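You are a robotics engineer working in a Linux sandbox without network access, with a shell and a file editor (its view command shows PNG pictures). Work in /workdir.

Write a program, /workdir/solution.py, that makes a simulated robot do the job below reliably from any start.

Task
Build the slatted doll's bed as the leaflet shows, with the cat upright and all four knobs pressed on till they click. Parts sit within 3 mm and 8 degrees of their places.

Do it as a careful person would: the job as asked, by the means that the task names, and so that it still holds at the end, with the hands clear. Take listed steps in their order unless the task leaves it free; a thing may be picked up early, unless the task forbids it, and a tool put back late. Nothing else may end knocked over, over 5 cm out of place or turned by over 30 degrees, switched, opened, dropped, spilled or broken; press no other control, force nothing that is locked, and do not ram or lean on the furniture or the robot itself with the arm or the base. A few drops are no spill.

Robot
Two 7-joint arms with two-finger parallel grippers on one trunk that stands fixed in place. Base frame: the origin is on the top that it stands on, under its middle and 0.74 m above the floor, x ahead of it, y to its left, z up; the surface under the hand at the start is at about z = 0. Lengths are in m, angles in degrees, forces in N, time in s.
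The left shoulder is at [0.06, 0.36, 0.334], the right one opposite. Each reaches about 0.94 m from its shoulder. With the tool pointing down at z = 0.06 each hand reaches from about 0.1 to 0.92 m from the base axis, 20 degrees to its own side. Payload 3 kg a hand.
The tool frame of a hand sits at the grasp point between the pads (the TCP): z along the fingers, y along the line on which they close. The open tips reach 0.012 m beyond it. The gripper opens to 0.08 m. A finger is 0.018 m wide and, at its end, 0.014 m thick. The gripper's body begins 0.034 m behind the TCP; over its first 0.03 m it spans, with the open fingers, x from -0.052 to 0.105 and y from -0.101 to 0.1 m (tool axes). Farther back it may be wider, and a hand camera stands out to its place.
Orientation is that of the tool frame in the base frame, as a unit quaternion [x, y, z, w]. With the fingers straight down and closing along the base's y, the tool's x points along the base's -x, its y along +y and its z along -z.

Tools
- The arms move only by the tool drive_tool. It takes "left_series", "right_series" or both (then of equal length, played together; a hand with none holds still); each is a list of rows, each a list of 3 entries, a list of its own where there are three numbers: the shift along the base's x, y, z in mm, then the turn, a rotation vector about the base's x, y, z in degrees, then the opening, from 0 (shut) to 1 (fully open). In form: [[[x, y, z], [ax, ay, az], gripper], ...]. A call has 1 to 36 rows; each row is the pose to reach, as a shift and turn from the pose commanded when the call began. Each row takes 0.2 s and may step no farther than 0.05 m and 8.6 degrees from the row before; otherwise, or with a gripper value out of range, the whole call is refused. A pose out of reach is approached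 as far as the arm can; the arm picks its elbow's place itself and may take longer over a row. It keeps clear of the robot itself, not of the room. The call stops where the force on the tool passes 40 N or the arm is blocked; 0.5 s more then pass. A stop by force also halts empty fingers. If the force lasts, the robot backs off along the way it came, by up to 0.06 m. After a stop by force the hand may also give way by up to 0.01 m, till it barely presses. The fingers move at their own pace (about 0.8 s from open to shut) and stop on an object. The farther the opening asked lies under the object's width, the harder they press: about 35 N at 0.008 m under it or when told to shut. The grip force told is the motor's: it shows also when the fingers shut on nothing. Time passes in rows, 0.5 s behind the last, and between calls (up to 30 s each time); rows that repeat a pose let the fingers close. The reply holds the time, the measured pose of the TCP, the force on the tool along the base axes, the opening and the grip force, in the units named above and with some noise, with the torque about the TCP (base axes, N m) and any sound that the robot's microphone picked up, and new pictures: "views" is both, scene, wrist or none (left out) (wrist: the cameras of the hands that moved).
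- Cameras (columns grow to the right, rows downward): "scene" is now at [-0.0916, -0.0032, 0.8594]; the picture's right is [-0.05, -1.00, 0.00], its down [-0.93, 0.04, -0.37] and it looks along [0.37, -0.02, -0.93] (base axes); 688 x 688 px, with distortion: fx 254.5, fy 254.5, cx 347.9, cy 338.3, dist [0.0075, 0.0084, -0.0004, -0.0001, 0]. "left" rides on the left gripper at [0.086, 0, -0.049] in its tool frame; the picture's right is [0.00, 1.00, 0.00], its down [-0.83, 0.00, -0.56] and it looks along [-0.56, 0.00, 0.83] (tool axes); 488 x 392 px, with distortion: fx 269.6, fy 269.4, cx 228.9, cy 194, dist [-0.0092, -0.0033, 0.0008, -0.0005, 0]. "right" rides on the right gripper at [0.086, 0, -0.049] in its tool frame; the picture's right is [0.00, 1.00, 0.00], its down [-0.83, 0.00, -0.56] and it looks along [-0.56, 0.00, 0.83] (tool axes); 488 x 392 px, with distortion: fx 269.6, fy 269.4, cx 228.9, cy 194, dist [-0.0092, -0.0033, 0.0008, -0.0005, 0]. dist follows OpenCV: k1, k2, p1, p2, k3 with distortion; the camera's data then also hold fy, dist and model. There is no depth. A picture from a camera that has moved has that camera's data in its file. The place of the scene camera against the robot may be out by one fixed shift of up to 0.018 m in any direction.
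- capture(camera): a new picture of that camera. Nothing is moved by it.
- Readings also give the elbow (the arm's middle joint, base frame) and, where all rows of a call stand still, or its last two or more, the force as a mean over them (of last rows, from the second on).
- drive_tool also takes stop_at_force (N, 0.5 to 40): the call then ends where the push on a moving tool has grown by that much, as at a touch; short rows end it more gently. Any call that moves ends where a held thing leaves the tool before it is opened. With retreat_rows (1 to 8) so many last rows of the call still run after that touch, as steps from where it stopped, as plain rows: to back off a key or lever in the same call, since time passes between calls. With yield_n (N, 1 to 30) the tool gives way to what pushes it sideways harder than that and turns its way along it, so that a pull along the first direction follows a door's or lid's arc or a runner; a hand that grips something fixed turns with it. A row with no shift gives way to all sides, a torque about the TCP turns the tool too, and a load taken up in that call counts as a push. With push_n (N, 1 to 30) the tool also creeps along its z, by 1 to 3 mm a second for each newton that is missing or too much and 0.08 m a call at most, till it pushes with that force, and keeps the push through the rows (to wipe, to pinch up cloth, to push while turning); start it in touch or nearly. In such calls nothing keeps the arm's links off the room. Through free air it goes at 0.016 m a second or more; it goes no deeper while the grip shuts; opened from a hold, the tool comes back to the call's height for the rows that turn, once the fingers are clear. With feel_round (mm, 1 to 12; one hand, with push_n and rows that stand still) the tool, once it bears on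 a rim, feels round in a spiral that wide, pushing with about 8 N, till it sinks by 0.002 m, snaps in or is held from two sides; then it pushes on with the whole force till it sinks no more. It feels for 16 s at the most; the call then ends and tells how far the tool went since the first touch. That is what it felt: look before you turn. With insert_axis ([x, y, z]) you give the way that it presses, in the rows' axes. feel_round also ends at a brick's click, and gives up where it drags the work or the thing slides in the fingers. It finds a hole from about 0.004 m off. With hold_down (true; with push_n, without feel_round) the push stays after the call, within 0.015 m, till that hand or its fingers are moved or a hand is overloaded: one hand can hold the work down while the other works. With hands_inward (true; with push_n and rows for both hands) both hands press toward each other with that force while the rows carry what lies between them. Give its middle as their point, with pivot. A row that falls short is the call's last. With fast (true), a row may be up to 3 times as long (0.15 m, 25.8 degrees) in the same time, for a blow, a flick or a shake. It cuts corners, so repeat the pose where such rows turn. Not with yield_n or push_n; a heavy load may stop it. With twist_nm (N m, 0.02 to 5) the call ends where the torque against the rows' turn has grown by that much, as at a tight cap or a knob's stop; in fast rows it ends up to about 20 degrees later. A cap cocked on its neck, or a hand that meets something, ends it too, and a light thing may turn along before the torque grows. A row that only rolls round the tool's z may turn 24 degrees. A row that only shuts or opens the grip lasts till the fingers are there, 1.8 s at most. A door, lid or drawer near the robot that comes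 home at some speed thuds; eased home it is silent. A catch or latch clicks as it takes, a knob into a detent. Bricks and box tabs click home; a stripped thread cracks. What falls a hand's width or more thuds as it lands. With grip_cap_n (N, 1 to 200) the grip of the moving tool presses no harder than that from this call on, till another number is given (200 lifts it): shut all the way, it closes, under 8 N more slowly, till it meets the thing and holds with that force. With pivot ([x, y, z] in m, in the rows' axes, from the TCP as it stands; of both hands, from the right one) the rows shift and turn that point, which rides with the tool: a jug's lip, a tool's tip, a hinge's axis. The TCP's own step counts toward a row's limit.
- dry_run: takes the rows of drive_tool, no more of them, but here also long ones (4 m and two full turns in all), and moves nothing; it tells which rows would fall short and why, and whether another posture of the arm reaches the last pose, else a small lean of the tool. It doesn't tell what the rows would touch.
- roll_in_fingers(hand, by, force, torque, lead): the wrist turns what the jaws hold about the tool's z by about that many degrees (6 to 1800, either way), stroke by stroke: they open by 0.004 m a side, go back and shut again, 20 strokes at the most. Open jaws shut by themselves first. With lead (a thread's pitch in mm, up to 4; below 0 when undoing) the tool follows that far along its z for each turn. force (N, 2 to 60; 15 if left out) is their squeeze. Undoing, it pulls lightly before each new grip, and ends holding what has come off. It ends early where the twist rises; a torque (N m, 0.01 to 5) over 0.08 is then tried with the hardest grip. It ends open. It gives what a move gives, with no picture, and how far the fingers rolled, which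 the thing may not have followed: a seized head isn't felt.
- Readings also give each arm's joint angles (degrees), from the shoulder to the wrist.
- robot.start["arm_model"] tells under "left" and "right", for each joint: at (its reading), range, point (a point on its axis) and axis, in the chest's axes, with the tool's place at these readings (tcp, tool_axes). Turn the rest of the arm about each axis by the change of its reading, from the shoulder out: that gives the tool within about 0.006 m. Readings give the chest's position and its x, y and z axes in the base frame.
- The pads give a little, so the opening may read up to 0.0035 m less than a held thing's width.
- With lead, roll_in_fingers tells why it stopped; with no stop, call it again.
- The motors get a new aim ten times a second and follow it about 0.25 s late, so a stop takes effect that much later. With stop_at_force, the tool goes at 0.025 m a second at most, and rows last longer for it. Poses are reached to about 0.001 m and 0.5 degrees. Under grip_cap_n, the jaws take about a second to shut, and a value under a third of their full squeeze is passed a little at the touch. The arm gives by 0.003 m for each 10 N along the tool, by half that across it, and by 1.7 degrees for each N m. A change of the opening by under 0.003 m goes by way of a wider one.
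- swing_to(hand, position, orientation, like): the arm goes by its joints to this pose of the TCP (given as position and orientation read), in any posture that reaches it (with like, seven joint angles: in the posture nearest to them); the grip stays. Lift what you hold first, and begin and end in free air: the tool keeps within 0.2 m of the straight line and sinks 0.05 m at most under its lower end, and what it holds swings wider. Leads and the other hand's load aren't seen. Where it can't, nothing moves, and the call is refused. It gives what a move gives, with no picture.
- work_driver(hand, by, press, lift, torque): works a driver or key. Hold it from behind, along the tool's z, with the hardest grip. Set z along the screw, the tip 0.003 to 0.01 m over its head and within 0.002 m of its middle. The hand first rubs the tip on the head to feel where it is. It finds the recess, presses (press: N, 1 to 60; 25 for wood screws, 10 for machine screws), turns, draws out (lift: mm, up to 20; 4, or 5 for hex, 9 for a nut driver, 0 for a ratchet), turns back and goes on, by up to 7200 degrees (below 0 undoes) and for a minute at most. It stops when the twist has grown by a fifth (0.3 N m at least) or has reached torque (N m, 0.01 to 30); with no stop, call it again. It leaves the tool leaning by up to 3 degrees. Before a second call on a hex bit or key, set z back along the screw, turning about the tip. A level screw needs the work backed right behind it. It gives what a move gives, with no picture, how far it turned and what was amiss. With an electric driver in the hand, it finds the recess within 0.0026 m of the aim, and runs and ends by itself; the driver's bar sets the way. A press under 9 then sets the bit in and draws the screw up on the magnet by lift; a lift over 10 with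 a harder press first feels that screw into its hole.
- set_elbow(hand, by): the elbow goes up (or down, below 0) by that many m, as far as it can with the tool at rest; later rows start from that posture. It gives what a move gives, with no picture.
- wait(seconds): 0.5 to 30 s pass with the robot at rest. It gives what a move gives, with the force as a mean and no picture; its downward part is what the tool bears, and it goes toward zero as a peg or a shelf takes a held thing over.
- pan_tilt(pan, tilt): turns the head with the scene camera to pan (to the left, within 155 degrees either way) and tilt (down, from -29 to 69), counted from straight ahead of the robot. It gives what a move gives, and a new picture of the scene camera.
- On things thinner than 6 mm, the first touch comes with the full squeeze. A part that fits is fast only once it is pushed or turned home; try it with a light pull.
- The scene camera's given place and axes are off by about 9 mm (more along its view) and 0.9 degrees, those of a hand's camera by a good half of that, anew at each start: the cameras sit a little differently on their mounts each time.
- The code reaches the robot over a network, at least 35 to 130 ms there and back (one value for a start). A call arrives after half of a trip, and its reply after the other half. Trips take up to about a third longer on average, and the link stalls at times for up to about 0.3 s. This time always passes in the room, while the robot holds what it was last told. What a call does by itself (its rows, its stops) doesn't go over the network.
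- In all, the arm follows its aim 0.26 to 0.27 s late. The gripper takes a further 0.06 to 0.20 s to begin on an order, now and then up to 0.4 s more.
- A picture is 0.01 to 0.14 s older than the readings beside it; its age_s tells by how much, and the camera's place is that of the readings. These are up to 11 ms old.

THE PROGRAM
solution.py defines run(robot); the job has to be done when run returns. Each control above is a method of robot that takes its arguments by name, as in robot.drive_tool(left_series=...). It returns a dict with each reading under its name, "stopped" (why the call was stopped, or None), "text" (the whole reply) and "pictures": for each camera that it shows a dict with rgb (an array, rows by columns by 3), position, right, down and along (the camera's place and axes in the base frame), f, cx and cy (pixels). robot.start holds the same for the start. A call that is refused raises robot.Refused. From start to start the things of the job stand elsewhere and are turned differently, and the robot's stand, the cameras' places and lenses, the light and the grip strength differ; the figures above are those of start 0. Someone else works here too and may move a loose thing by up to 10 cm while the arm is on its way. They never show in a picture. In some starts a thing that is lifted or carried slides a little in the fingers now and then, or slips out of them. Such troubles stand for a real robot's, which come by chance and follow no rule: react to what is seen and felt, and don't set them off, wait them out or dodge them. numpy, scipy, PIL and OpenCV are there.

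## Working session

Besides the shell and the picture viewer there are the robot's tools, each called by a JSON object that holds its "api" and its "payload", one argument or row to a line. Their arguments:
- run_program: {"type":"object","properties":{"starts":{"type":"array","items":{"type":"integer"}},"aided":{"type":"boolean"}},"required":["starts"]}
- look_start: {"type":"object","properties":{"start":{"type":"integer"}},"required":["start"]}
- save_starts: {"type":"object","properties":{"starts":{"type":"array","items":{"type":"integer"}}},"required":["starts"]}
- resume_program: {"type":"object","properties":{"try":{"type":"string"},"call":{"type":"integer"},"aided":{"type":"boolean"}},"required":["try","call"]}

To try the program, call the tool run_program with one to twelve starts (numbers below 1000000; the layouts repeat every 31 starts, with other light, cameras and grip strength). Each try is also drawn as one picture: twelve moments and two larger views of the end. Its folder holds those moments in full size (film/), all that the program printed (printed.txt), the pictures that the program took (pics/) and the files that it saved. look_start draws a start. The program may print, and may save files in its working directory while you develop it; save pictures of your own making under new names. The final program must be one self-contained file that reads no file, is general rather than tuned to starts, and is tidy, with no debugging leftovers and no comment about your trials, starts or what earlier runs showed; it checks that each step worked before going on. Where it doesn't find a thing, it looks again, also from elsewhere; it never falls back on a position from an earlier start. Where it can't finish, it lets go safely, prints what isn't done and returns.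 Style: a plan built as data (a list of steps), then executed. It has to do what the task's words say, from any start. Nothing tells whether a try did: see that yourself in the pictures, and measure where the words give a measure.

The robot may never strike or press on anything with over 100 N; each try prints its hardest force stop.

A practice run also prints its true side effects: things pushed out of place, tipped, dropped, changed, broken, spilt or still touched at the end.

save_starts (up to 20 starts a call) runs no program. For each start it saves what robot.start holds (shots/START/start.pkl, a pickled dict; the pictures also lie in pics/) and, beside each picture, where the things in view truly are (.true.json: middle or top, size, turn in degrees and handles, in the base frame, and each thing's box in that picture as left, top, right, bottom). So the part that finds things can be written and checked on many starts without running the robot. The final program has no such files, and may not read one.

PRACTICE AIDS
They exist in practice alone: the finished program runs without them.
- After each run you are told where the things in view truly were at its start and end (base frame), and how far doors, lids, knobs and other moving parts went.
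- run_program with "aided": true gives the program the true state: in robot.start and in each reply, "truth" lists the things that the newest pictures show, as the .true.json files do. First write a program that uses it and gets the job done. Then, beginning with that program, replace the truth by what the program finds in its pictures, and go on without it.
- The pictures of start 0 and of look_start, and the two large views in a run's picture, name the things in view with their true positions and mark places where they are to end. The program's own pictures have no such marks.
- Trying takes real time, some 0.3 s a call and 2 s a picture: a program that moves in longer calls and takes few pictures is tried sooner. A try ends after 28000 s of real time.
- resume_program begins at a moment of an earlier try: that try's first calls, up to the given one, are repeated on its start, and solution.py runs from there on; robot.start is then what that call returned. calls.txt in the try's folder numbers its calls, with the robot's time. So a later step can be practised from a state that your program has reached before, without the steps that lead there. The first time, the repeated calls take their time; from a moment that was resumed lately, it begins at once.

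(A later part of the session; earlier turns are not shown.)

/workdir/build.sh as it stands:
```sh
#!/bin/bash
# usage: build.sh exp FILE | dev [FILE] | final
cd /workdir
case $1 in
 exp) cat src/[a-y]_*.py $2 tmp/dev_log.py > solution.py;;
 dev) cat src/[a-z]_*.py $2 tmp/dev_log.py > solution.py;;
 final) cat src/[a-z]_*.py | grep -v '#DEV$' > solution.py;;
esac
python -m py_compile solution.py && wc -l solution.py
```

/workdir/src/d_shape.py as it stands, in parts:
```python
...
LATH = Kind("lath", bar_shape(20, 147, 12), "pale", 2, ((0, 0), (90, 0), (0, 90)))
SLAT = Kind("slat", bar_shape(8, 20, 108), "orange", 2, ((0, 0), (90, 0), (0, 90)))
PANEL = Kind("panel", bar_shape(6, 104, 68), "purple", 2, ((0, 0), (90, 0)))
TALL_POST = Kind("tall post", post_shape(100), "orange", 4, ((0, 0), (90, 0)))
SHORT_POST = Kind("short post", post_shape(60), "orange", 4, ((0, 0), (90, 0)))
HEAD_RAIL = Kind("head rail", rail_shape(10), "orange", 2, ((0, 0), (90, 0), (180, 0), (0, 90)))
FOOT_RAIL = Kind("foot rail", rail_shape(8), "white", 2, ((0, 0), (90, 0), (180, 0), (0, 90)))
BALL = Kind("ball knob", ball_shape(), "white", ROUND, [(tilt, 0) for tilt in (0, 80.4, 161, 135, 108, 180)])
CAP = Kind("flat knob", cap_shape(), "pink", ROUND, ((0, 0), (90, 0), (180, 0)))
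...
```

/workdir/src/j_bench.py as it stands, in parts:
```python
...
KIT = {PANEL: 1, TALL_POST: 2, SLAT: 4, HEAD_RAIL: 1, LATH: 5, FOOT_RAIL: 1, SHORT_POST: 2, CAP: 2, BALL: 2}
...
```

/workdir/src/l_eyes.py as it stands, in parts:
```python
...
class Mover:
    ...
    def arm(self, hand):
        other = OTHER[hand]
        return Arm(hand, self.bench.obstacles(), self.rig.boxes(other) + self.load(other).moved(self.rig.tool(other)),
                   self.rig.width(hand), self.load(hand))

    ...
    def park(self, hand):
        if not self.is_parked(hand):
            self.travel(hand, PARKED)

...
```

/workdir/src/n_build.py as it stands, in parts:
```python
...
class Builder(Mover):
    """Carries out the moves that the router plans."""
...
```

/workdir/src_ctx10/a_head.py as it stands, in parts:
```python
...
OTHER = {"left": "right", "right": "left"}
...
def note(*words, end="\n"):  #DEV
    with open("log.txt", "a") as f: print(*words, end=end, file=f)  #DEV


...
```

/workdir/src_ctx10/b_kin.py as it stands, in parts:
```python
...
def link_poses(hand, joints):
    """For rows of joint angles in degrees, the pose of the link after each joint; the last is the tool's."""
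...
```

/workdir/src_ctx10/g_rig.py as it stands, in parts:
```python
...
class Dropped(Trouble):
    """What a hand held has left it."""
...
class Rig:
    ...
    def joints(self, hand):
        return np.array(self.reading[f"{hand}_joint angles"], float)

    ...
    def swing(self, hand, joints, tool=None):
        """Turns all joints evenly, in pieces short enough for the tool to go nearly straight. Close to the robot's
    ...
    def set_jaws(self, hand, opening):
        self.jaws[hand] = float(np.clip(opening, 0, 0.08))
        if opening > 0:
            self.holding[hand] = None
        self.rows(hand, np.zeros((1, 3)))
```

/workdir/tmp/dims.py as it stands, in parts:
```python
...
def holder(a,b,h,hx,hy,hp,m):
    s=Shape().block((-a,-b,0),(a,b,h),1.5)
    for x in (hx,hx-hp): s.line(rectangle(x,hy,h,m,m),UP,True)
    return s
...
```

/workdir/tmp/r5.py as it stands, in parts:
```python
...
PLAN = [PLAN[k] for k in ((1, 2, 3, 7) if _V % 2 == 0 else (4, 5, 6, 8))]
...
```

```bash
cd /workdir; cat > tmp/r6.py <<'E'


np.set_printoptions(suppress=True, linewidth=200)
def dump(b):
    import pickle
    B = b.bench
    pickle.dump(dict(frame=B.frame.at, holder=B.holder and B.holder.at, leaflets=[l.at for l in B.leaflets], loose=[(p.kind.name, p.at) for p in B.loose], clutter=((B.clutter+B.foreign).where, (B.clutter+B.foreign).half), cams={h: (c.mount_error, c.tints) for h, c in b.rig.cameras.items()}), open('stock.pkl', 'wb'))

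import os, pickle
_S = int(os.getcwd().split('start')[-1].split('/')[0])
_SETS = [(LATH, HEAD_RAIL, CAP), (TALL_POST, PANEL, BALL), (SLAT, FOOT_RAIL, CAP), (LATH, SHORT_POST, BALL), (SLAT, PANEL, CAP), (LATH, FOOT_RAIL, BALL),
         (TALL_POST, HEAD_RAIL, CAP), (SLAT, SHORT_POST, BALL), (LATH, PANEL, CAP), (SLAT, HEAD_RAIL, BALL), (TALL_POST, FOOT_RAIL, CAP), (LATH, SLAT, SHORT_POST)]
_KINDS = _SETS[(_S // 31) % 12]
_go = Builder.go_above
_rnd = dict(r=np.random.default_rng(_S), done=set(), seen={}, n=0)
def _go_above(self, stance):
    hand, r = stance.hand, _rnd['r']
    held = self.held[hand]
    if held and held.kind in _KINDS and held.kind not in _rnd['done']:
        n = _rnd['seen'][held.kind] = _rnd['seen'].get(held.kind, 0) + 1
        if r.uniform() < 1 / max(1, KIT[held.kind] + 1 - n):
            _rnd['done'].add(held.kind)
            self.park(OTHER[hand])
            way = [self.rig.joints(hand)] + self.arm(hand).way(self.rig.joints(hand), stance.above, self.random)
            P = link_poses(hand, np.array(way))[:, 6, :3, 3]
            d = np.append(0, np.linalg.norm(np.diff(P, axis=0), axis=1).cumsum()); u = r.uniform(0.02, 0.95) * d[-1]
            k = np.searchsorted(d, u)
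            for q in way[1:k]: self.rig.swing(hand, q)
            self.rig.swing(hand, way[k - 1] + (u - d[k - 1]) / (d[k] - d[k - 1]) * (way[k] - way[k - 1]))
            self.rig.set_jaws(hand, 0.06)
            note(" LETGO", end="")
            raise Dropped(hand)
    _go(self, stance)
Builder.go_above = _go_above
_choose = Builder.choose
def _choose_saving(self, steps):
    B = self.bench
    if _rnd['done']:
        _rnd['n'] += 1
        pickle.dump(dict(t=self.rig.reading['t'], step=len(PLAN) - len(steps), frame=B.frame.at, holder=B.holder and B.holder.at, home=B.holder_home, leaflets=[l.at for l in B.leaflets], loose=[(p.kind.name, p.at, p.in_holder) for p in B.loose], built=[(p.kind.name, p.at) for p in B.built], clutter=(B.clutter.where, B.clutter.half), foreign=(B.foreign.where, B.foreign.half)), open('bench%04d.pkl' % self.rig.reading['t'], 'wb'))
    return _choose(self, steps)
Builder.choose = _choose_saving
E
./build.sh dev tmp/r6.py; cat tmp/dev_log.py; python -c "
L=[0,1,3,4,6,9,13,14,16,19,20,22]
print([31*(504+i)+l for i,l in enumerate(L)], 504%12)"
```

```text
2754 solution.py


# ---- dev logging
import pickle as _pickle, time as _time
class _Log:
    def __init__(self, robot):
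        self._r = robot; self.start = robot.start; self.Refused = robot.Refused
        self._f = open('log.pkl', 'wb'); self._n = 0
        _pickle.dump(('start', {}, robot.start), self._f); self._f.flush()
    def __getattr__(self, name):
        fn = getattr(self._r, name)
        def call(**kw):
            try:
                out = fn(**kw)
            except self.Refused as e:
                _pickle.dump((name, kw, {'refused': str(e)}), self._f); self._f.flush()
                raise
            self._n += 1
            _pickle.dump((name, kw, out), self._f); self._f.flush()
            return out
        return call
_run = run
def run(robot):
    return _run(_Log(robot))
[15624, 15656, 15689, 15721, 15754, 15788, 15823, 15855, 15888, 15922, 15954, 15987] 0
```

```bash
cd /workdir; df -h . | tail -1; du -sh runs; free -m
```

```text
/dev/vda        252G  9.8G   72G  12% /
8.1G	runs
               total        used        free      shared  buff/cache   available
Mem:            3984         374        3418          13         433        3609
Swap:              0           0           0
```

{"api": "run_program", "payload": {
  "starts": [15624,15656,15689,15721,15754,15788,15823,15855,15888,15922,15954,15987]
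}}

```text
start 15624: the program ran to its end; ended at 1296 s after 663 calls; force stops 0; side effects: none; picture: runs/037_start15624/film.png
truly, at the start (base frame, m): doll bed frame middle [0.315, 0.071, 0.025], turned -93.0 degrees; bed lath middle [0.301, -0.095, 0.006], turned -90.0 degrees; bed lath middle [0.286, -0.163, 0.006], turned -95.0 degrees; bed lath middle [0.305, -0.217, 0.006], turned -90.0 degrees; bed lath middle [0.129, -0.014, 0.006], turned 0.0 degrees; bed lath middle [0.146, -0.214, 0.006], turned 174.0 degrees; headboard slat middle [0.346, 0.407, 0.06], turned -85.0 degrees; headboard slat middle [0.35, 0.355, 0.06], turned -85.0 degrees; headboard slat middle [0.354, 0.304, 0.06], turned -85.0 degrees; headboard slat middle [0.358, 0.252, 0.06], turned -85.0 degrees; footboard panel middle [0.29, 0.327, 0.04], turned -85.0 degrees; tall bed post middle [0.407, 0.412, 0.069], turned -85.0 degrees; tall bed post middle [0.412, 0.361, 0.069], turned -85.0 degrees; head rail middle [0.425, -0.178, 0.008], turned -170.0 degrees; short bed post middle [0.474, 0.4, 0.043], turned -10.0 degrees; short bed post middle [0.187, 0.266, 0.043], turned -83.0 degrees
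truly, at the end (base frame, m): doll bed frame middle [0.313, 0.066, 0.025], turned -92.0 degrees; bed lath middle [0.316, 0.146, 0.05], turned 88.0 degrees; bed lath middle [0.311, 0.027, 0.05], turned 88.0 degrees; bed lath middle [0.31, -0.013, 0.05], turned 88.0 degrees; bed lath middle [0.314, 0.107, 0.05], turned 88.0 degrees; bed lath middle [0.312, 0.066, 0.05], turned 88.0 degrees; headboard slat middle [0.277, 0.185, 0.088], turned 88.0 degrees; headboard slat middle [0.358, 0.182, 0.088], turned 88.0 degrees; headboard slat middle [0.303, 0.183, 0.088], turned 88.0 degrees; headboard slat middle [0.33, 0.182, 0.088], turned 88.0 degrees; footboard panel middle [0.309, -0.051, 0.068], turned 178.0 degrees; tall bed post middle [0.389, 0.181, 0.098], turned -92.0 degrees; tall bed post middle [0.245, 0.186, 0.098], turned -92.0 degrees; head rail middle [0.318, 0.184, 0.143], turned -92.0 degrees; short bed post middle [0.237, -0.049, 0.078], turned -2.0 degrees; foot rail middle [0.309, -0.051, 0.103], turned 88.0 degrees
The bed is built.

start 15656: the program crashed; ended at 1005 s after 523 calls; force stops 0; side effects: none; picture: runs/037_start15656/film.png
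truly, at the start (base frame, m): doll bed frame middle [0.34, -0.029, 0.025], turned -90.0 degrees; bed lath middle [0.175, -0.034, 0.006], turned 180.0 degrees; bed lath middle [0.592, -0.279, 0.006], turned -120.0 degrees; bed lath middle [0.288, -0.337, 0.006], turned -94.0 degrees; bed lath middle [0.13, -0.249, 0.006], turned 93.0 degrees; bed lath middle [0.299, -0.396, 0.006], turned -100.0 degrees; headboard slat middle [0.292, 0.307, 0.06], turned -97.0 degrees; headboard slat middle [0.286, 0.255, 0.06], turned -97.0 degrees; headboard slat middle [0.279, 0.204, 0.06], turned -97.0 degrees; headboard slat middle [0.273, 0.152, 0.06], turned -97.0 degrees; footboard panel middle [0.221, 0.24, 0.04], turned -97.0 degrees; tall bed post middle [0.354, 0.299, 0.069], turned -97.0 degrees; tall bed post middle [0.347, 0.247, 0.069], turned -97.0 degrees; short bed post middle [0.447, 0.149, 0.043], turned -20.0 degrees; short bed post middle [0.251, 0.407, 0.043], turned -81.0 degrees; foot rail middle [0.446, -0.316, 0.008], turned -152.0 degrees
truly, at the end (base frame, m): doll bed frame middle [0.332, -0.045, 0.025], turned -88.0 degrees; bed lath middle [0.331, -0.005, 0.05], turned 92.0 degrees; bed lath middle [0.334, -0.085, 0.05], turned -88.0 degrees; bed lath middle [0.333, -0.045, 0.05], turned 92.0 degrees; bed lath middle [0.33, 0.035, 0.05], turned 92.0 degrees; bed lath middle [0.335, -0.125, 0.05], turned 92.0 degrees; headboard slat middle [0.316, 0.071, 0.088], turned -88.0 degrees; headboard slat middle [0.369, 0.073, 0.088], turned 92.0 degrees; headboard slat middle [0.288, 0.071, 0.088], turned -89.0 degrees; headboard slat middle [0.342, 0.072, 0.088], turned 92.0 degrees; footboard panel middle [0.359, -0.1, 0.058], turned 106.0 degrees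; tall bed post middle [0.257, 0.07, 0.098], turned 2.0 degrees; tall bed post middle [0.401, 0.074, 0.098], turned 1.0 degrees; head rail middle [0.329, 0.072, 0.143], turned -88.0 degrees; short bed post middle [0.264, -0.164, 0.078], turned 2.0 degrees; short bed post middle [0.408, -0.16, 0.078], turned -178.0 degrees
Traceback (most recent call last):
  File "solution.py", line 2754, in run
    return _run(_Log(robot))
  File "solution.py", line 2681, in run
    builder.carry_out(PLAN[number:])
    ~~~~~~~~~~~~~~~~~^^^^^^^^^^^^^^^
  File "solution.py", line 2612, in carry_out
    self.advance(steps)
    ~~~~~~~~~~~~^^^^^^^
  File "solution.py", line 2557, in advance
    move = self.choose(steps)
  File "solution.py", line 2729, in _choose_saving
    return _choose(self, steps)
  File "solution.py", line 2535, in choose
    move = router.rescue(steps) or router.next_move(step)
                                   ~~~~~~~~~~~~~~~~^^^^^^
  File "solution.py", line 2186, in next_move
    return move if cost_of(move) < HARD else self.way_out(step, move)
                                             ~~~~~~~~~~~~^^^^^^^^^^^^
  File "solution.py", line 2163, in way_out
    move = min(move, self.best_drag([step], part, thing), key=cost_of)
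                     ~~~~~~~~~~~~~~^^^^^^^^^^^^^^^^^^^^^
  File "solution.py", line 2122, in best_drag
    for drag in self.drags(thing):
                ~~~~~~~~~~^^^^^^^
  File "solution.py", line 2095, in drags
    bench, handles = self.bench, self.handles(thing)
                                 ~~~~~~~~~~~~^^^^^^^
  File "solution.py", line 2087, in handles
    sites = [(thing, self.at_rest(hand, thing, grips=press_grips(thing)))] * is_low
            ~~~~~~~~~~~~~~~~~~~~~~~~~~~~~~~~~~~~~~~~~~~~~~~~~~~~~~~~~~~~~~~^~~~~~~~
TypeError: can't multiply sequence by non-int of type 'numpy.bool'

start 15689: the program ran to its end; ended at 1425 s after 778 calls; force stops 0; side effects: none; picture: runs/037_start15689/film.png
truly, at the start (base frame, m): doll bed frame middle [0.315, 0.17, 0.025], turned -90.0 degrees; bed lath middle [0.265, 0.005, 0.006], turned -92.0 degrees; bed lath middle [0.265, -0.065, 0.006], turned -100.0 degrees; bed lath middle [0.164, 0.119, 0.006], turned 171.0 degrees; bed lath middle [0.212, -0.154, 0.006], turned -87.0 degrees; bed lath middle [0.255, -0.238, 0.006], turned -87.0 degrees; headboard slat middle [0.333, 0.52, 0.06], turned -88.0 degrees; headboard slat middle [0.335, 0.469, 0.06], turned -88.0 degrees; headboard slat middle [0.337, 0.417, 0.06], turned -88.0 degrees; headboard slat middle [0.34, 0.365, 0.06], turned -88.0 degrees; footboard panel middle [0.274, 0.443, 0.04], turned -88.0 degrees; tall bed post middle [0.395, 0.523, 0.069], turned -88.0 degrees; tall bed post middle [0.397, 0.471, 0.069], turned -88.0 degrees; head rail middle [0.413, -0.143, 0.008], turned -3.0 degrees; short bed post middle [0.46, 0.494, 0.043], turned -19.0 degrees; foot rail middle [0.487, -0.062, 0.008], turned 1.0 degrees
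truly, at the end (base frame, m): doll bed frame middle [0.219, 0.009, 0.025], turned -90.0 degrees; bed lath middle [0.219, -0.031, 0.05], turned -90.0 degrees; bed lath middle [0.22, 0.049, 0.05], turned 90.0 degrees; bed lath middle [0.219, 0.009, 0.05], turned 90.0 degrees; bed lath middle [0.22, 0.089, 0.05], turned -90.0 degrees; bed lath middle [0.219, -0.071, 0.05], turned -90.0 degrees; footboard panel middle [0.219, -0.108, 0.068], turned 180.0 degrees; tall bed post middle [0.148, 0.127, 0.098], turned -90.0 degrees; tall bed post middle [0.292, 0.126, 0.098], turned -90.0 degrees; head rail middle [0.22, 0.126, 0.143], turned 89.0 degrees; short bed post middle [0.147, -0.107, 0.078], turned 89.0 degrees; short bed post middle [0.29, -0.108, 0.078], turned -90.0 degrees; foot rail middle [0.218, -0.108, 0.103], turned 90.0 degrees; ball knob middle [0.148, 0.127, 0.168], turned -92.0 degrees; ball knob middle [0.292, 0.126, 0.168], turned -135.0 degrees; flat knob middle [0.29, -0.108, 0.12], turned -5.0 degrees
The bed is built.

start 15721: the program ran to its end; ended at 2770 s after 1453 calls; force stops 0; side effects: none; picture: runs/037_start15721/film.png
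truly, at the start (base frame, m): doll bed frame middle [0.329, -0.045, 0.025], turned -92.0 degrees; bed lath middle [0.307, -0.255, 0.006], turned -88.0 degrees; bed lath middle [0.299, -0.337, 0.006], turned 93.0 degrees; bed lath middle [0.083, -0.19, 0.006], turned -32.0 degrees; bed lath middle [0.31, -0.478, 0.006], turned 89.0 degrees; bed lath middle [0.315, -0.403, 0.006], turned -84.0 degrees; headboard slat middle [0.258, 0.356, 0.06], turned -98.0 degrees; headboard slat middle [0.251, 0.304, 0.06], turned -98.0 degrees; headboard slat middle [0.244, 0.253, 0.06], turned -98.0 degrees; headboard slat middle [0.237, 0.201, 0.06], turned -98.0 degrees; footboard panel middle [0.186, 0.289, 0.04], turned -98.0 degrees; tall bed post middle [0.319, 0.348, 0.069], turned -98.0 degrees; tall bed post middle [0.312, 0.296, 0.069], turned -98.0 degrees; head rail middle [0.434, -0.324, 0.008], turned -10.0 degrees; short bed post middle [0.483, 0.314, 0.043], turned 42.0 degrees; short bed post middle [0.207, 0.14, 0.043], turned -154.0 degrees
truly, at the end (base frame, m): doll bed frame middle [0.326, -0.051, 0.025], turned -91.0 degrees; bed lath middle [0.325, -0.09, 0.05], turned 89.0 degrees; bed lath middle [0.326, -0.05, 0.05], turned 89.0 degrees; bed lath middle [0.324, -0.13, 0.05], turned 89.0 degrees; bed lath middle [0.327, 0.029, 0.05], turned 89.0 degrees; bed lath middle [0.327, -0.01, 0.05], turned -91.0 degrees; tall bed post middle [0.257, 0.068, 0.098], turned -91.0 degrees; head rail middle [0.329, 0.066, 0.143], turned -91.0 degrees; short bed post middle [0.251, -0.166, 0.078], turned 179.0 degrees; foot rail middle [0.324, -0.167, 0.103], turned 89.0 degrees; ball knob middle [0.401, 0.065, 0.168], turned -129.0 degrees; ball knob middle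 [0.389, -0.116, 0.064], turned 71.0 degrees; flat knob middle [0.171, -0.073, 0.009], turned -45.0 degrees; flat knob middle [0.401, 0.168, 0.009], turned 5.0 degrees
Stopped: a ball knob is nowhere to be seen.
Not done: press the ball knobs on at the head; press the flat knobs on at the foot.

start 15754: the program crashed; ended at 566 s after 228 calls; force stops 0; side effects: none; picture: runs/037_start15754/film.png
truly, at the start (base frame, m): doll bed frame middle [0.315, -0.13, 0.025], turned -90.0 degrees; bed lath middle [0.049, -0.213, 0.006], turned -7.0 degrees; bed lath middle [0.317, -0.374, 0.006], turned -92.0 degrees; bed lath middle [0.311, -0.417, 0.006], turned -88.0 degrees; bed lath middle [0.255, -0.469, 0.006], turned -89.0 degrees; bed lath middle [0.235, -0.547, 0.006], turned -80.0 degrees; headboard slat middle [0.328, 0.238, 0.06], turned -82.0 degrees; headboard slat middle [0.335, 0.186, 0.06], turned -82.0 degrees; headboard slat middle [0.343, 0.135, 0.06], turned -82.0 degrees; headboard slat middle [0.35, 0.083, 0.06], turned -82.0 degrees; footboard panel middle [0.277, 0.154, 0.04], turned -82.0 degrees; tall bed post middle [0.389, 0.247, 0.069], turned -82.0 degrees; tall bed post middle [0.396, 0.195, 0.069], turned -82.0 degrees; head rail middle [0.439, -0.346, 0.008], turned 180.0 degrees; short bed post middle [0.123, -0.006, 0.043], turned -100.0 degrees; short bed post middle [0.181, -0.088, 0.043], turned -92.0 degrees
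truly, at the end (base frame, m): doll bed frame middle [0.318, -0.119, 0.025], turned -89.0 degrees; bed lath middle [0.311, -0.198, 0.027], turned -90.0 degrees; bed lath middle [0.318, -0.159, 0.05], turned -89.0 degrees; bed lath middle [0.315, -0.04, 0.05], turned 92.0 degrees; bed lath middle [0.317, -0.119, 0.05], turned -89.0 degrees; bed lath middle [0.317, -0.08, 0.05], turned -89.0 degrees; headboard slat middle [0.328, 0.238, 0.06], turned -82.0 degrees; headboard slat middle [0.335, 0.186, 0.06], turned -82.0 degrees; headboard slat middle [0.343, 0.135, 0.06], turned -82.0 degrees; headboard slat middle [0.35, 0.083, 0.06], turned -82.0 degrees; footboard panel middle [0.277, 0.154, 0.04], turned -82.0 degrees; tall bed post middle [0.389, 0.247, 0.069], turned -82.0 degrees; tall bed post middle [0.396, 0.195, 0.069], turned -82.0 degrees; head rail middle [0.439, -0.346, 0.008], turned 180.0 degrees; short bed post middle [0.123, -0.006, 0.043], turned -100.0 degrees; short bed post middle [0.181, -0.088, 0.043], turned -92.0 degrees
Traceback (most recent call last):
  File "solution.py", line 2754, in run
    return _run(_Log(robot))
  File "solution.py", line 2681, in run
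    builder.carry_out(PLAN[number:])
    ~~~~~~~~~~~~~~~~~^^^^^^^^^^^^^^^
  File "solution.py", line 2612, in carry_out
    self.advance(steps)
    ~~~~~~~~~~~~^^^^^^^
  File "solution.py", line 2557, in advance
    move = self.choose(steps)
  File "solution.py", line 2729, in _choose_saving
    return _choose(self, steps)
  File "solution.py", line 2535, in choose
    move = router.rescue(steps) or router.next_move(step)
                                   ~~~~~~~~~~~~~~~~^^^^^^
  File "solution.py", line 2186, in next_move
    return move if cost_of(move) < HARD else self.way_out(step, move)
                                             ~~~~~~~~~~~~^^^^^^^^^^^^
  File "solution.py", line 2163, in way_out
    move = min(move, self.best_drag([step], part, thing), key=cost_of)
                     ~~~~~~~~~~~~~~^^^^^^^^^^^^^^^^^^^^^
  File "solution.py", line 2122, in best_drag
    for drag in self.drags(thing):
                ~~~~~~~~~~^^^^^^^
  File "solution.py", line 2095, in drags
    bench, handles = self.bench, self.handles(thing)
                                 ~~~~~~~~~~~~^^^^^^^
  File "solution.py", line 2087, in handles
    sites = [(thing, self.at_rest(hand, thing, grips=press_grips(thing)))] * is_low
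            ~~~~~~~~~~~~~~~~~~~~~~~~~~~~~~~~~~~~~~~~~~~~~~~~~~~~~~~~~~~~~~~^~~~~~~~
TypeError: can't multiply sequence by non-int of type 'numpy.bool'

start 15788: the program ran to its end; ended at 1020 s after 355 calls; force stops 0; side effects: none; picture: runs/037_start15788/film.png
truly, at the start (base frame, m): doll bed frame middle [0.314, 0.053, 0.025], turned -92.0 degrees; bed lath middle [0.269, -0.117, 0.006], turned -92.0 degrees; bed lath middle [0.098, -0.14, 0.006], turned 105.0 degrees; bed lath middle [0.332, -0.185, 0.006], turned -92.0 degrees; bed lath middle [0.125, -0.234, 0.006], turned -88.0 degrees; bed lath middle [0.516, -0.217, 0.006], turned -77.0 degrees; headboard slat middle [0.267, 0.396, 0.06], turned -93.0 degrees; headboard slat middle [0.264, 0.344, 0.06], turned -93.0 degrees; headboard slat middle [0.261, 0.292, 0.06], turned -93.0 degrees; headboard slat middle [0.258, 0.24, 0.06], turned -93.0 degrees; footboard panel middle [0.201, 0.325, 0.04], turned -93.0 degrees; tall bed post middle [0.329, 0.392, 0.069], turned -93.0 degrees; tall bed post middle [0.326, 0.34, 0.069], turned -93.0 degrees; head rail middle [0.461, -0.334, 0.008], turned -101.0 degrees; short bed post middle [0.179, 0.038, 0.043], turned -95.0 degrees; short bed post middle [0.337, 0.455, 0.043], turned -66.0 degrees
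truly, at the end (base frame, m): doll bed frame middle [0.317, 0.056, 0.025], turned -92.0 degrees; bed lath middle [0.308, 0.014, 0.006], turned 134.0 degrees; bed lath middle [0.313, -0.024, 0.05], turned -92.0 degrees; bed lath middle [0.315, 0.016, 0.05], turned 88.0 degrees; bed lath middle [0.316, 0.055, 0.05], turned -92.0 degrees; bed lath middle [0.319, 0.095, 0.05], turned 88.0 degrees; headboard slat middle [0.276, 0.374, 0.06], turned -94.0 degrees; headboard slat middle [0.272, 0.322, 0.06], turned -95.0 degrees; headboard slat middle [0.268, 0.27, 0.06], turned -95.0 degrees; headboard slat middle [0.263, 0.219, 0.06], turned -95.0 degrees; footboard panel middle [0.208, 0.305, 0.04], turned -95.0 degrees; tall bed post middle [0.338, 0.369, 0.069], turned -94.0 degrees; tall bed post middle [0.334, 0.317, 0.069], turned -94.0 degrees; head rail middle [0.461, -0.334, 0.008], turned -101.0 degrees; short bed post middle [0.179, 0.038, 0.043], turned -95.0 degrees; short bed post middle [0.337, 0.455, 0.043], turned -66.0 degrees
Stopped: no hand can bring a lath to its seat.
Not done: lay the laths in the frame; stand the tall posts at the head; stand the slats between them; put the head rail on; stand the short posts at the foot; stand the cat panel between them; put the foot rail on; press the ball knobs on at the head; press the flat knobs on at the foot.

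start 15823: the program ran to its end; ended at 1353 s after 755 calls; force stops 5, the hardest at 45 N; side effects: bm tile20 was pushed out of place; bm tile32 was pushed out of place; bm tile11 was pushed out of place; bm tile30 was pushed out of place; bm tile33 was pushed out of place; bm tile13 was pushed out of place; picture: runs/037_start15823/film.png
truly, at the start (base frame, m): doll bed frame middle [0.255, -0.057, 0.025], turned 92.0 degrees; bed lath middle [0.277, -0.247, 0.006], turned -100.0 degrees; bed lath middle [0.253, -0.313, 0.006], turned 96.0 degrees; bed lath middle [0.305, -0.373, 0.006], turned -96.0 degrees; bed lath middle [0.271, -0.43, 0.006], turned -87.0 degrees; bed lath middle [0.299, -0.514, 0.006], turned -98.0 degrees; headboard slat middle [0.325, 0.27, 0.06], turned -90.0 degrees; headboard slat middle [0.325, 0.218, 0.06], turned -90.0 degrees; headboard slat middle [0.325, 0.166, 0.06], turned -90.0 degrees; headboard slat middle [0.325, 0.114, 0.06], turned -90.0 degrees; footboard panel middle [0.263, 0.195, 0.04], turned -90.0 degrees; tall bed post middle [0.387, 0.27, 0.069], turned -90.0 degrees; tall bed post middle [0.387, 0.218, 0.069], turned -90.0 degrees; head rail middle [0.607, -0.361, 0.008], turned -174.0 degrees; short bed post middle [0.398, 0.314, 0.043], turned -60.0 degrees; short bed post middle [0.153, 0.205, 0.043], turned 4.0 degrees
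truly, at the end (base frame, m): doll bed frame middle [0.383, -0.362, 0.138], turned -65.0 degrees; bed lath middle [0.306, -0.467, 0.006], turned -61.0 degrees; bed lath middle [0.336, -0.477, 0.006], turned 119.0 degrees; bed lath middle [0.415, -0.596, 0.026], turned -119.0 degrees; bed lath middle [0.366, -0.667, 0.006], turned 84.0 degrees; bed lath middle [0.364, -0.687, 0.006], turned 84.0 degrees; headboard slat middle [0.471, -0.364, 0.004], turned 29.0 degrees; headboard slat middle [0.423, -0.349, 0.008], turned 0.0 degrees; headboard slat middle [0.389, -0.41, 0.011], turned 107.0 degrees; headboard slat middle [0.415, 0.07, 0.01], turned 0.0 degrees; footboard panel middle [0.357, -0.643, 0.022], turned -105.0 degrees; tall bed post middle [0.472, -0.316, 0.011], turned -156.0 degrees; tall bed post middle [0.221, -0.459, 0.011], turned -80.0 degrees; head rail middle [0.607, -0.361, 0.008], turned -174.0 degrees; short bed post middle [0.398, 0.314, 0.043], turned -60.0 degrees; short bed post middle [0.153, 0.205, 0.043], turned 4.0 degrees
Stopped: the frame is not where it was.
Not done: stand the slats between them; put the head rail on; stand the short posts at the foot; stand the cat panel between them; put the foot rail on; press the ball knobs on at the head; press the flat knobs on at the foot.

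start 15855: the program crashed; ended at 544 s after 267 calls; force stops 0; side effects: none; picture: runs/037_start15855/film.png
truly, at the start (base frame, m): doll bed frame middle [0.324, -0.052, 0.025], turned -89.0 degrees; bed lath middle [0.334, -0.224, 0.006], turned -89.0 degrees; bed lath middle [0.305, -0.266, 0.006], turned -91.0 degrees; bed lath middle [0.204, -0.316, 0.006], turned 99.0 degrees; bed lath middle [0.259, -0.374, 0.006], turned -81.0 degrees; bed lath middle [0.36, -0.457, 0.006], turned -94.0 degrees; headboard slat middle [0.314, 0.325, 0.06], turned -98.0 degrees; headboard slat middle [0.306, 0.273, 0.06], turned -98.0 degrees; headboard slat middle [0.299, 0.222, 0.06], turned -98.0 degrees; headboard slat middle [0.291, 0.171, 0.06], turned -98.0 degrees; footboard panel middle [0.242, 0.26, 0.04], turned -98.0 degrees; tall bed post middle [0.375, 0.316, 0.069], turned -98.0 degrees; tall bed post middle [0.368, 0.265, 0.069], turned -98.0 degrees; head rail middle [0.438, -0.308, 0.008], turned 0.0 degrees; short bed post middle [0.468, 0.281, 0.043], turned 146.0 degrees; short bed post middle [0.102, -0.003, 0.043], turned -174.0 degrees
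truly, at the end (base frame, m): doll bed frame middle [0.306, -0.091, 0.025], turned -116.0 degrees; bed lath middle [0.306, -0.091, 0.05], turned 64.0 degrees; bed lath middle [0.324, -0.056, 0.05], turned -116.0 degrees; bed lath middle [0.342, -0.019, 0.05], turned -116.0 degrees; bed lath middle [0.271, -0.163, 0.05], turned 64.0 degrees; bed lath middle [0.288, -0.127, 0.052], turned -116.0 degrees; headboard slat middle [0.314, 0.325, 0.06], turned -98.0 degrees; headboard slat middle [0.306, 0.273, 0.06], turned -98.0 degrees; headboard slat middle [0.299, 0.222, 0.06], turned -98.0 degrees; headboard slat middle [0.291, 0.171, 0.06], turned -98.0 degrees; footboard panel middle [0.242, 0.26, 0.04], turned -98.0 degrees; tall bed post middle [0.375, 0.316, 0.069], turned -98.0 degrees; tall bed post middle [0.368, 0.265, 0.069], turned -98.0 degrees; head rail middle [0.438, -0.308, 0.008], turned 0.0 degrees; short bed post middle [0.468, 0.281, 0.043], turned 146.0 degrees; short bed post middle [0.102, -0.003, 0.043], turned -174.0 degrees
Traceback (most recent call last):
  File "solution.py", line 2754, in run
    return _run(_Log(robot))
  File "solution.py", line 2681, in run
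    builder.carry_out(PLAN[number:])
    ~~~~~~~~~~~~~~~~~^^^^^^^^^^^^^^^
  File "solution.py", line 2612, in carry_out
    self.advance(steps)
    ~~~~~~~~~~~~^^^^^^^
  File "solution.py", line 2557, in advance
    move = self.choose(steps)
  File "solution.py", line 2729, in _choose_saving
    return _choose(self, steps)
  File "solution.py", line 2535, in choose
    move = router.rescue(steps) or router.next_move(step)
                                   ~~~~~~~~~~~~~~~~^^^^^^
  File "solution.py", line 2186, in next_move
    return move if cost_of(move) < HARD else self.way_out(step, move)
                                             ~~~~~~~~~~~~^^^^^^^^^^^^
  File "solution.py", line 2163, in way_out
    move = min(move, self.best_drag([step], part, thing), key=cost_of)
                     ~~~~~~~~~~~~~~^^^^^^^^^^^^^^^^^^^^^
  File "solution.py", line 2122, in best_drag
    for drag in self.drags(thing):
                ~~~~~~~~~~^^^^^^^
  File "solution.py", line 2095, in drags
    bench, handles = self.bench, self.handles(thing)
                                 ~~~~~~~~~~~~^^^^^^^
  File "solution.py", line 2087, in handles
    sites = [(thing, self.at_rest(hand, thing, grips=press_grips(thing)))] * is_low
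            ~~~~~~~~~~~~~~~~~~~~~~~~~~~~~~~~~~~~~~~~~~~~~~~~~~~~~~~~~~~~~~~^~~~~~~~
TypeError: can't multiply sequence by non-int of type 'numpy.bool'

start 15888: the program ran to its end; ended at 1336 s after 711 calls; force stops 0; side effects: none; picture: runs/037_start15888/film.png
truly, at the start (base frame, m): doll bed frame middle [0.208, 0.029, 0.025], turned 1.0 degrees; bed lath middle [0.167, -0.208, 0.006], turned 84.0 degrees; bed lath middle [0.562, -0.341, 0.006], turned 6.0 degrees; bed lath middle [0.255, -0.317, 0.006], turned -90.0 degrees; bed lath middle [0.253, -0.366, 0.006], turned -95.0 degrees; bed lath middle [0.283, -0.441, 0.006], turned -96.0 degrees; headboard slat middle [0.303, 0.351, 0.06], turned -70.0 degrees; headboard slat middle [0.321, 0.302, 0.06], turned -70.0 degrees; headboard slat middle [0.339, 0.254, 0.06], turned -70.0 degrees; headboard slat middle [0.356, 0.205, 0.06], turned -70.0 degrees; footboard panel middle [0.27, 0.259, 0.04], turned -70.0 degrees; tall bed post middle [0.361, 0.373, 0.069], turned -70.0 degrees; tall bed post middle [0.379, 0.324, 0.069], turned -70.0 degrees; head rail middle [0.384, -0.311, 0.008], turned 9.0 degrees; short bed post middle [0.144, 0.172, 0.043], turned -141.0 degrees; short bed post middle [0.407, 0.055, 0.043], turned 72.0 degrees
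truly, at the end (base frame, m): doll bed frame middle [0.233, 0.032, 0.025], turned -1.0 degrees; bed lath middle [0.153, 0.032, 0.05], turned -1.0 degrees; bed lath middle [0.233, 0.031, 0.05], turned -1.0 degrees; bed lath middle [0.313, 0.03, 0.05], turned 179.0 degrees; bed lath middle [0.273, 0.03, 0.05], turned 179.0 degrees; bed lath middle [0.193, 0.032, 0.05], turned -1.0 degrees; headboard slat middle [0.116, -0.007, 0.088], turned 178.0 degrees; headboard slat middle [0.116, 0.019, 0.088], turned -1.0 degrees; headboard slat middle [0.116, 0.046, 0.088], turned -1.0 degrees; headboard slat middle [0.116, 0.074, 0.088], turned 179.0 degrees; footboard panel middle [0.276, 0.038, 0.003], turned -89.0 degrees; tall bed post middle [0.117, 0.105, 0.098], turned -1.0 degrees; tall bed post middle [0.115, -0.039, 0.098], turned -1.0 degrees; head rail middle [0.116, 0.033, 0.143], turned 179.0 degrees; short bed post middle [0.349, -0.042, 0.078], turned -91.0 degrees; short bed post middle [0.351, 0.101, 0.078], turned 89.0 degrees
Stopped: no hand can bring a panel to its seat.
Not done: stand the cat panel between them; put the foot rail on; press the ball knobs on at the head; press the flat knobs on at the foot.

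start 15922: the program ran to its end; ended at 1207 s after 669 calls; force stops 0; side effects: none; picture: runs/037_start15922/film.png
truly, at the start (base frame, m): doll bed frame middle [0.315, 0.07, 0.025], turned -90.0 degrees; bed lath middle [0.154, 0.046, 0.006], turned -19.0 degrees; bed lath middle [0.301, -0.167, 0.006], turned -89.0 degrees; bed lath middle [0.286, -0.224, 0.006], turned -93.0 degrees; bed lath middle [0.268, -0.266, 0.006], turned -90.0 degrees; bed lath middle [0.29, -0.342, 0.006], turned -105.0 degrees; headboard slat middle [0.292, 0.408, 0.06], turned -95.0 degrees; headboard slat middle [0.287, 0.356, 0.06], turned -95.0 degrees; headboard slat middle [0.283, 0.304, 0.06], turned -95.0 degrees; headboard slat middle [0.278, 0.252, 0.06], turned -95.0 degrees; footboard panel middle [0.223, 0.338, 0.04], turned -95.0 degrees; tall bed post middle [0.353, 0.402, 0.069], turned -95.0 degrees; tall bed post middle [0.349, 0.35, 0.069], turned -95.0 degrees; head rail middle [0.415, -0.299, 0.008], turned 176.0 degrees; short bed post middle [0.49, 0.472, 0.043], turned 103.0 degrees; short bed post middle [0.436, 0.348, 0.043], turned -146.0 degrees
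truly, at the end (base frame, m): doll bed frame middle [0.317, 0.07, 0.025], turned -89.0 degrees; bed lath middle [0.317, 0.11, 0.05], turned 91.0 degrees; bed lath middle [0.317, 0.031, 0.05], turned -89.0 degrees; bed lath middle [0.317, 0.15, 0.05], turned 91.0 degrees; bed lath middle [0.318, -0.01, 0.05], turned 90.0 degrees; bed lath middle [0.318, 0.07, 0.05], turned 91.0 degrees; headboard slat middle [0.356, 0.188, 0.088], turned -89.0 degrees; headboard slat middle [0.302, 0.187, 0.088], turned 91.0 degrees; headboard slat middle [0.33, 0.188, 0.088], turned -89.0 degrees; headboard slat middle [0.276, 0.186, 0.088], turned -89.0 degrees; footboard panel middle [0.318, -0.047, 0.068], turned 1.0 degrees; tall bed post middle [0.244, 0.186, 0.098], turned -90.0 degrees; tall bed post middle [0.388, 0.188, 0.098], turned 1.0 degrees; head rail middle [0.317, 0.188, 0.143], turned -89.0 degrees; short bed post middle [0.247, -0.048, 0.078], turned 91.0 degrees; foot rail middle [0.319, -0.048, 0.103], turned -89.0 degrees
The bed is built.

start 15954: the program ran to its end; ended at 1222 s after 654 calls; force stops 0; side effects: none; picture: runs/037_start15954/film.png
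truly, at the start (base frame, m): doll bed frame middle [0.313, -0.037, 0.025], turned -89.0 degrees; bed lath middle [0.297, -0.469, 0.006], turned 94.0 degrees; bed lath middle [0.25, -0.205, 0.006], turned -92.0 degrees; bed lath middle [0.233, -0.291, 0.006], turned -78.0 degrees; bed lath middle [0.273, -0.366, 0.006], turned 92.0 degrees; bed lath middle [0.307, -0.417, 0.006], turned -94.0 degrees; headboard slat middle [0.25, 0.32, 0.06], turned -68.0 degrees; headboard slat middle [0.27, 0.272, 0.06], turned -68.0 degrees; headboard slat middle [0.289, 0.223, 0.06], turned -68.0 degrees; headboard slat middle [0.309, 0.175, 0.06], turned -68.0 degrees; footboard panel middle [0.221, 0.227, 0.04], turned -68.0 degrees; tall bed post middle [0.308, 0.343, 0.069], turned -68.0 degrees; tall bed post middle [0.327, 0.295, 0.069], turned -68.0 degrees; head rail middle [0.439, -0.317, 0.008], turned -3.0 degrees; short bed post middle [0.195, 0.069, 0.043], turned -65.0 degrees; short bed post middle [0.309, 0.405, 0.043], turned 66.0 degrees
truly, at the end (base frame, m): doll bed frame middle [0.3, -0.045, 0.025], turned -85.0 degrees; bed lath middle [0.293, 0.035, 0.05], turned -85.0 degrees; bed lath middle [0.296, -0.005, 0.05], turned 95.0 degrees; bed lath middle [0.308, -0.124, 0.05], turned -85.0 degrees; bed lath middle [0.304, -0.084, 0.05], turned 95.0 degrees; bed lath middle [0.3, -0.045, 0.05], turned -85.0 degrees; headboard slat middle [0.302, 0.072, 0.088], turned -85.0 degrees; headboard slat middle [0.329, 0.075, 0.088], turned 95.0 degrees; footboard panel middle [0.311, -0.162, 0.068], turned 5.0 degrees; tall bed post middle [0.361, 0.078, 0.098], turned -85.0 degrees; tall bed post middle [0.218, 0.064, 0.098], turned 5.0 degrees; head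 rail middle [0.289, 0.071, 0.143], turned 96.0 degrees; short bed post middle [0.239, -0.168, 0.078], turned -85.0 degrees; short bed post middle [0.383, -0.155, 0.078], turned -175.0 degrees; foot rail middle [0.311, -0.161, 0.103], turned 95.0 degrees; ball knob middle [0.361, 0.078, 0.168], turned -86.0 degrees
The bed is built.

start 15987: the program ran to its end; ended at 1272 s after 680 calls; force stops 0; side effects: none; picture: runs/037_start15987/film.png
truly, at the start (base frame, m): doll bed frame middle [0.262, -0.07, 0.025], turned -92.0 degrees; bed lath middle [0.586, -0.393, 0.006], turned -179.0 degrees; bed lath middle [0.043, -0.193, 0.006], turned 4.0 degrees; bed lath middle [0.29, -0.302, 0.006], turned -161.0 degrees; bed lath middle [0.235, -0.416, 0.006], turned -84.0 degrees; bed lath middle [0.284, -0.482, 0.006], turned -102.0 degrees; headboard slat middle [0.236, 0.27, 0.06], turned -101.0 degrees; headboard slat middle [0.226, 0.219, 0.06], turned -101.0 degrees; headboard slat middle [0.216, 0.168, 0.06], turned -101.0 degrees; headboard slat middle [0.207, 0.117, 0.06], turned -101.0 degrees; footboard panel middle [0.161, 0.209, 0.04], turned -101.0 degrees; tall bed post middle [0.297, 0.258, 0.069], turned -101.0 degrees; tall bed post middle [0.287, 0.207, 0.069], turned -101.0 degrees; head rail middle [0.377, -0.306, 0.008], turned -1.0 degrees; short bed post middle [0.082, -0.074, 0.043], turned 103.0 degrees; short bed post middle [0.448, 0.251, 0.043], turned -100.0 degrees
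truly, at the end (base frame, m): doll bed frame middle [0.264, -0.07, 0.025], turned -92.0 degrees; bed lath middle [0.267, 0.01, 0.05], turned -93.0 degrees; bed lath middle [0.263, -0.069, 0.05], turned 88.0 degrees; bed lath middle [0.26, -0.15, 0.05], turned -92.0 degrees; bed lath middle [0.262, -0.109, 0.05], turned -92.0 degrees; bed lath middle [0.266, -0.03, 0.05], turned 88.0 degrees; headboard slat middle [0.309, 0.045, 0.088], turned -93.0 degrees; footboard panel middle [0.259, -0.186, 0.068], turned -2.0 degrees; tall bed post middle [0.197, 0.05, 0.098], turned 179.0 degrees; tall bed post middle [0.341, 0.044, 0.098], turned -2.0 degrees; head rail middle [0.269, 0.047, 0.143], turned -93.0 degrees; short bed post middle [0.187, -0.184, 0.078], turned -93.0 degrees; short bed post middle [0.331, -0.189, 0.078], turned -93.0 degrees; foot rail middle [0.259, -0.186, 0.103], turned -93.0 degrees; ball knob middle [0.197, 0.05, 0.168], turned -17.0 degrees; ball knob middle [0.341, 0.044, 0.168], turned 54.0 degrees
The bed is built.
```

```bash
cd /workdir; cut -c1-330 runs/037_start15823/log.txt | head -70
```

```text
calibrated 0.98 8 85.5

lath [-40.   0.] l 86 c2.5 seen 0.65 p0.65 s1.0 [-0.5 -0.2] seen 0.67 p0.95 s1.0 [-0.9  0.3] w-1.2  | frame 0.92 [-0.5 -0.1] 0.03 hand 0.72/0.75 > [-0.  -0.2  4.4] feel 7 [ 1.3 -0.  -0.3] 
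 CHECK frame 0.99 | 0.89 [-0.4 -0.7 -1.5] 1.6
lath [40.  0.] r 138 c6.7 seen 0.63 p0.93 s1.0 [ 0.1 -0.1] seen 0.66 p0.93 s1.0 [-0.2  0.2] w-1.4  | frame 0.97 [-0.4 -0.1] 0.04 hand 0.82/0.76 > [-0.2 -0.5  4.6] feel 9 [-1.4  0.2 -0. ] 
 CHECK frame 0.98 | 0.69 [-0.1 -0.  -2.1] 2.3 | 0.74 [ 0.4  0.3 -1.1] 1.5
lath [0. 0.] l 182 c1.5 seen 0.66 p0.69 s1.0 [-0.6  0.2] seen 0.06 p0.00 s1.0 [-0.6 -4.2]
 ! Misplaced('a lath is not where it was') 198.7 [ 0.306 -0.372  0.057]

  seated? lath | 0.05 [-0.   0.   0.6] 2.5  fallen lath [0.91 0.12] (array([ 0.247, -0.401,  0.006]), array([0., 0., 1.]))

lath [0. 0.] l 221 c6.0 seen 0.49 p0.88 s1.0 [-0.  -0.4] seen 0.75 p0.86 s0.8 [-1.5  0.9] w-0.7  | frame 0.98 [-0.3  0.2] 0.11 hand 0.79/0.70 > [-0.1  0.4  2. ] feel 8 [-0.6  0.4 -0.3] 
 CHECK frame 0.97 | 0.52 [-0.2 -0.9 -0.7] 0.8 | 0.82 [-1.   0.  -0.7] 1.3 | 0.70 [-0.5 -0.2 -0.9] 1.1
lath [-80.   0.] l 264 c4.5 seen 0.70 p0.88 s1.0 [0.3 0.1] seen 0.63 p0.87 s1.0 [1.2 0.2] w-1.2  | frame 0.97 [-0.2 -0.1] 0.01 hand 0.68/0.73 > [-0.3  0.4 -0. ] 
 CHECK frame 0.93 | 0.53 [-0.3 -0.3 -0.8] 1.0 | 0.92 [-1.1 -0.  -1.2] 1.7 | 0.86 [-0.5 -0.4 -1.3] 1.4 | 0.49 [-0.1 -0.2 -0.5] 0.6
 CHECK frame 0.98 | 0.89 [-0.3 -0.6 -1.3] 1.3
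lath [80.  0.] r 305 c8.8 seen 0.72 p0.92 s1.0 [0.7 0.4] seen 0.58 p0.87 s1.0 [-0.9 -0.3] w-1.4  | frame 0.90 [ 0.3 -0.2] 0.01 hand 0.60/0.64 > [0.3 0.1 0.3] 
 CHECK frame 0.95 | 0.80 [-0.2  0.6 -0.9] 1.0 | 0.88 [-1.   0.6 -0.9] 1.5 | 0.86 [-0.5  0.2 -1.4] 1.7 | 0.64 [-0.1 -0.5 -0.8] 1.0 | 0.77 [-0.3  0.4 -1.6] 1.7
tall post [-117.  -72.] r 345 c0.8 seen 0.73 p0.91 s1.0 [ 0.6 -0.1] seen 0.75 p0.69 s1.0 [-0.6 -0.2] w-0.8  Fz 0.1 | frame 0.97 [-0.1 -0.6] 0.0 hand 0.63/0.74 > [-0.2  0.4 -0.1] 
 CHECK frame 0.97 | 0.74 [0.3 0.2 0.2] 0.2
tall post [-117.   72.] l 380 c1.0 seen 0.66 p0.72 s1.0 [ 0.1 -0.2] seen 0.71 p0.92 s1.0 [-0.5 -0.1] w-0.8  Fz -0.4 LETGO
 ! Dropped('left') 404.2 [0.39  0.14  0.166]
  fallen tall post [0.22 0.91] (array([0.346, 0.147, 0.029]), array([-1.  , -0.04, -0.  ]))

tall post rest l 424 c13.9 seen 0.69 p0.81 s0.6 [ 0.3 -0.1] seen 0.67 p0.90 s1.0 [-0.   0.8] w-0.7  down [-0.4 -0.2 -0. ]
tall post [-117.   72.] r 463 c7.4 seen 0.66 p0.91 s1.0 [-0.9 -1. ] seen 0.69 p0.93 s1.0 [-0.5  0.6] w-0.6  | frame 0.98 [-0.   0.2] 0.01 hand 0.75/0.79 > [-0.4 -0.2 14.1] feel 12 [-2.3 -1.9  1. ] 
 CHECK frame 0.96 | 0.63 [-0.1 -0.4  0.1] 0.1 | 0.65 [-0.1  0.2  0.1] 0.1
slat [-117.   40.] l 519 c1.0 seen 0.61 p0.80 s0.9 [0.2 1.2] seen 0.69 p0.86 s0.9 [-1.1 -0.7] w-0.3  Fz 0.2 | frame 0.95 [ 0.1 -0. ] 0.02 hand 0.62/0.70 > [0.1 0.5 0. ] 
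 CHECK frame 0.92 | 0.77 [ 0.1 -0.   0.2] 0.2
slat [-117.  -40.] l 560 c0.5 seen 0.30 p0.69 s0.9 [-3.9 -5.4] seen 0.22 p0.63 s0.9 [-3.5 -3.2]
 ! Misplaced("the hand did not get down to a slat (stopped in row 6 (left hand): the force on the tool changed by as much as was asked; the commanded pose now lies on the row's line, as far along as the tool got)") 571.2 [0.324 0.114 0.143]

slat [-117.  -40.] l 591 c0.5 seen 0.28 p0.71 s0.9 [-4.4 -1.2] seen 0.14 p0.29 s0.9 [1.  0.2]
 ! Misplaced('a slat is not where it was') 597.7 [0.325 0.114 0.144]
  fallen slat [0.38 0.55] (array([0.316, 0.105, 0.06 ]), array([-0.2 ,  0.09,  0.98]))

slat [-117.   14.] l 621 c1.8 seen 0.57 p0.91 s0.9 [-0.7  0.3] seen 0.66 p0.88 s0.9 [-0.6  0.1] w-0.5  Fz 0.6 | frame 0.95 [-0.3  0.4] 0.03 hand 0.51/0.69 > [-0.  -0.1 -0.1] 
 CHECK frame 0.89 | 0.77 [0.1 0.1 0.5] 0.6 | 0.77 [ 0.1 -0.5  0.3] 0.3
slat [-117.  -40.] r 657 c2.0 seen 0.76 p0.79 s0.9 [ 0. -2.] seen 0.68 p0.91 s0.9 [2.4 1.8] w-0.8  Fz -0.2 | frame 0.87 [0.3 0. ] 0.03 hand 0.28/0.80 > [ 0.4 -0.7 -0.2] 
 CHECK frame 0.85 | 0.60 [ 0.1  0.2 -2.4] 2.4 | 0.68 [ 0.1 -0.2 -2.1] 2.2 | 0.75 [ 0.1  0.1 -1. ] 1.0
slat [-117.  -14.] l 699 c3.0 seen 0.54 p0.87 s0.9 [2.2 4.1] seen 0.43 p0.82 s0.9 [-3.9  4.6]
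 ! Misplaced("the hand did not get down to a slat (stopped in row 6 (left hand): the force on the tool changed by as much as was asked; the commanded pose now lies on the row's line, as far along as the tool got)") 715.1 [0.314 0.106 0.144]

slat [-117.  -14.] l 736 c3.0 seen 0.54 p0.83 s0.9 [2.3 3. ] seen 0.58 p0.86 s0.9 [-3.4 -2.1]
 ! Misplaced("the hand did not get down to a slat (stopped in row 6 (left hand): the force on the tool changed by as much as was asked; the commanded pose now lies on the row's line, as far along as the tool got)") 747.3 [0.316 0.108 0.143]

slat [-117.  -14.] l 773 c5.3 seen 0.52 p0.83 s0.9 [3.6 3.1] seen 0.45 p0.90 s0.9 [-7.1 -0.8] w-0.5 
 ! Unreached('the left arm did not get there (None)') 789.9 [ 0.278 -0.178  0.244]

slat rest l 790 c7.1 down [ 0.1  0.8 -5.8]
slat [-117.  -14.] l 802 c0.9 seen 0.07 p0.00 s1.0 [-1.6  4.8]
 ! Misplaced('a slat is not where it was') 804.1 [ 0.427 -0.237  0.172]
 nolook nolook nolook nolook nolook
  seated? slat | 0.09 [ 0.1 -4.1 -2.3] 2.6  fallen slat [0.41 0.12 0.19] (array([ 0.435, -0.227,  0.004]), array([-1.,  0.,  0.]))
  whole table
  moved frame 0.01
  moved holder 0.02
  gone foot rail 0.24 [ 0.456 -0.393  0.008]
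  fallen panel [0.] 
 nolook  fallen panel [0.] 
  moved frame 0.04

  seated? panel | 0.02 [-0.1  8.2  2.3] 5.0  fallen panel [0.] 
 nolook nolook nolook  moved holder 0.35
  fallen panel [0.17 0.  ] (array([ 0.348, -0.648,  0.034]), array([0., 0., 1.]))

slat [-117.  -14.] OVER l 999 c10.5 nolook nolook seen 0.55 p0.76 s1.0 [ 9.8 -6.5]
 ! Unreached('the right arm did not get there (stopped (right hand): the arm was blocked (forearm on something outside); the commanded pose is now the measured one)') 1014.6 [ 0.446 -0.246  0.103]

slat [-117.  -14.] OVER r 1015 c13.2 nolook nolook nolook nolook seen 0.42 p0.83 s1.0 [3.  4.4] w-1.0  pass [-0.6 -0.4 -0.3] w-0.4 [-1.1  0.5  0.9] | frame 0.00 [0. 0.] 0.0 | frame 0.04 [ 9.4 -4.3] 2.84
```

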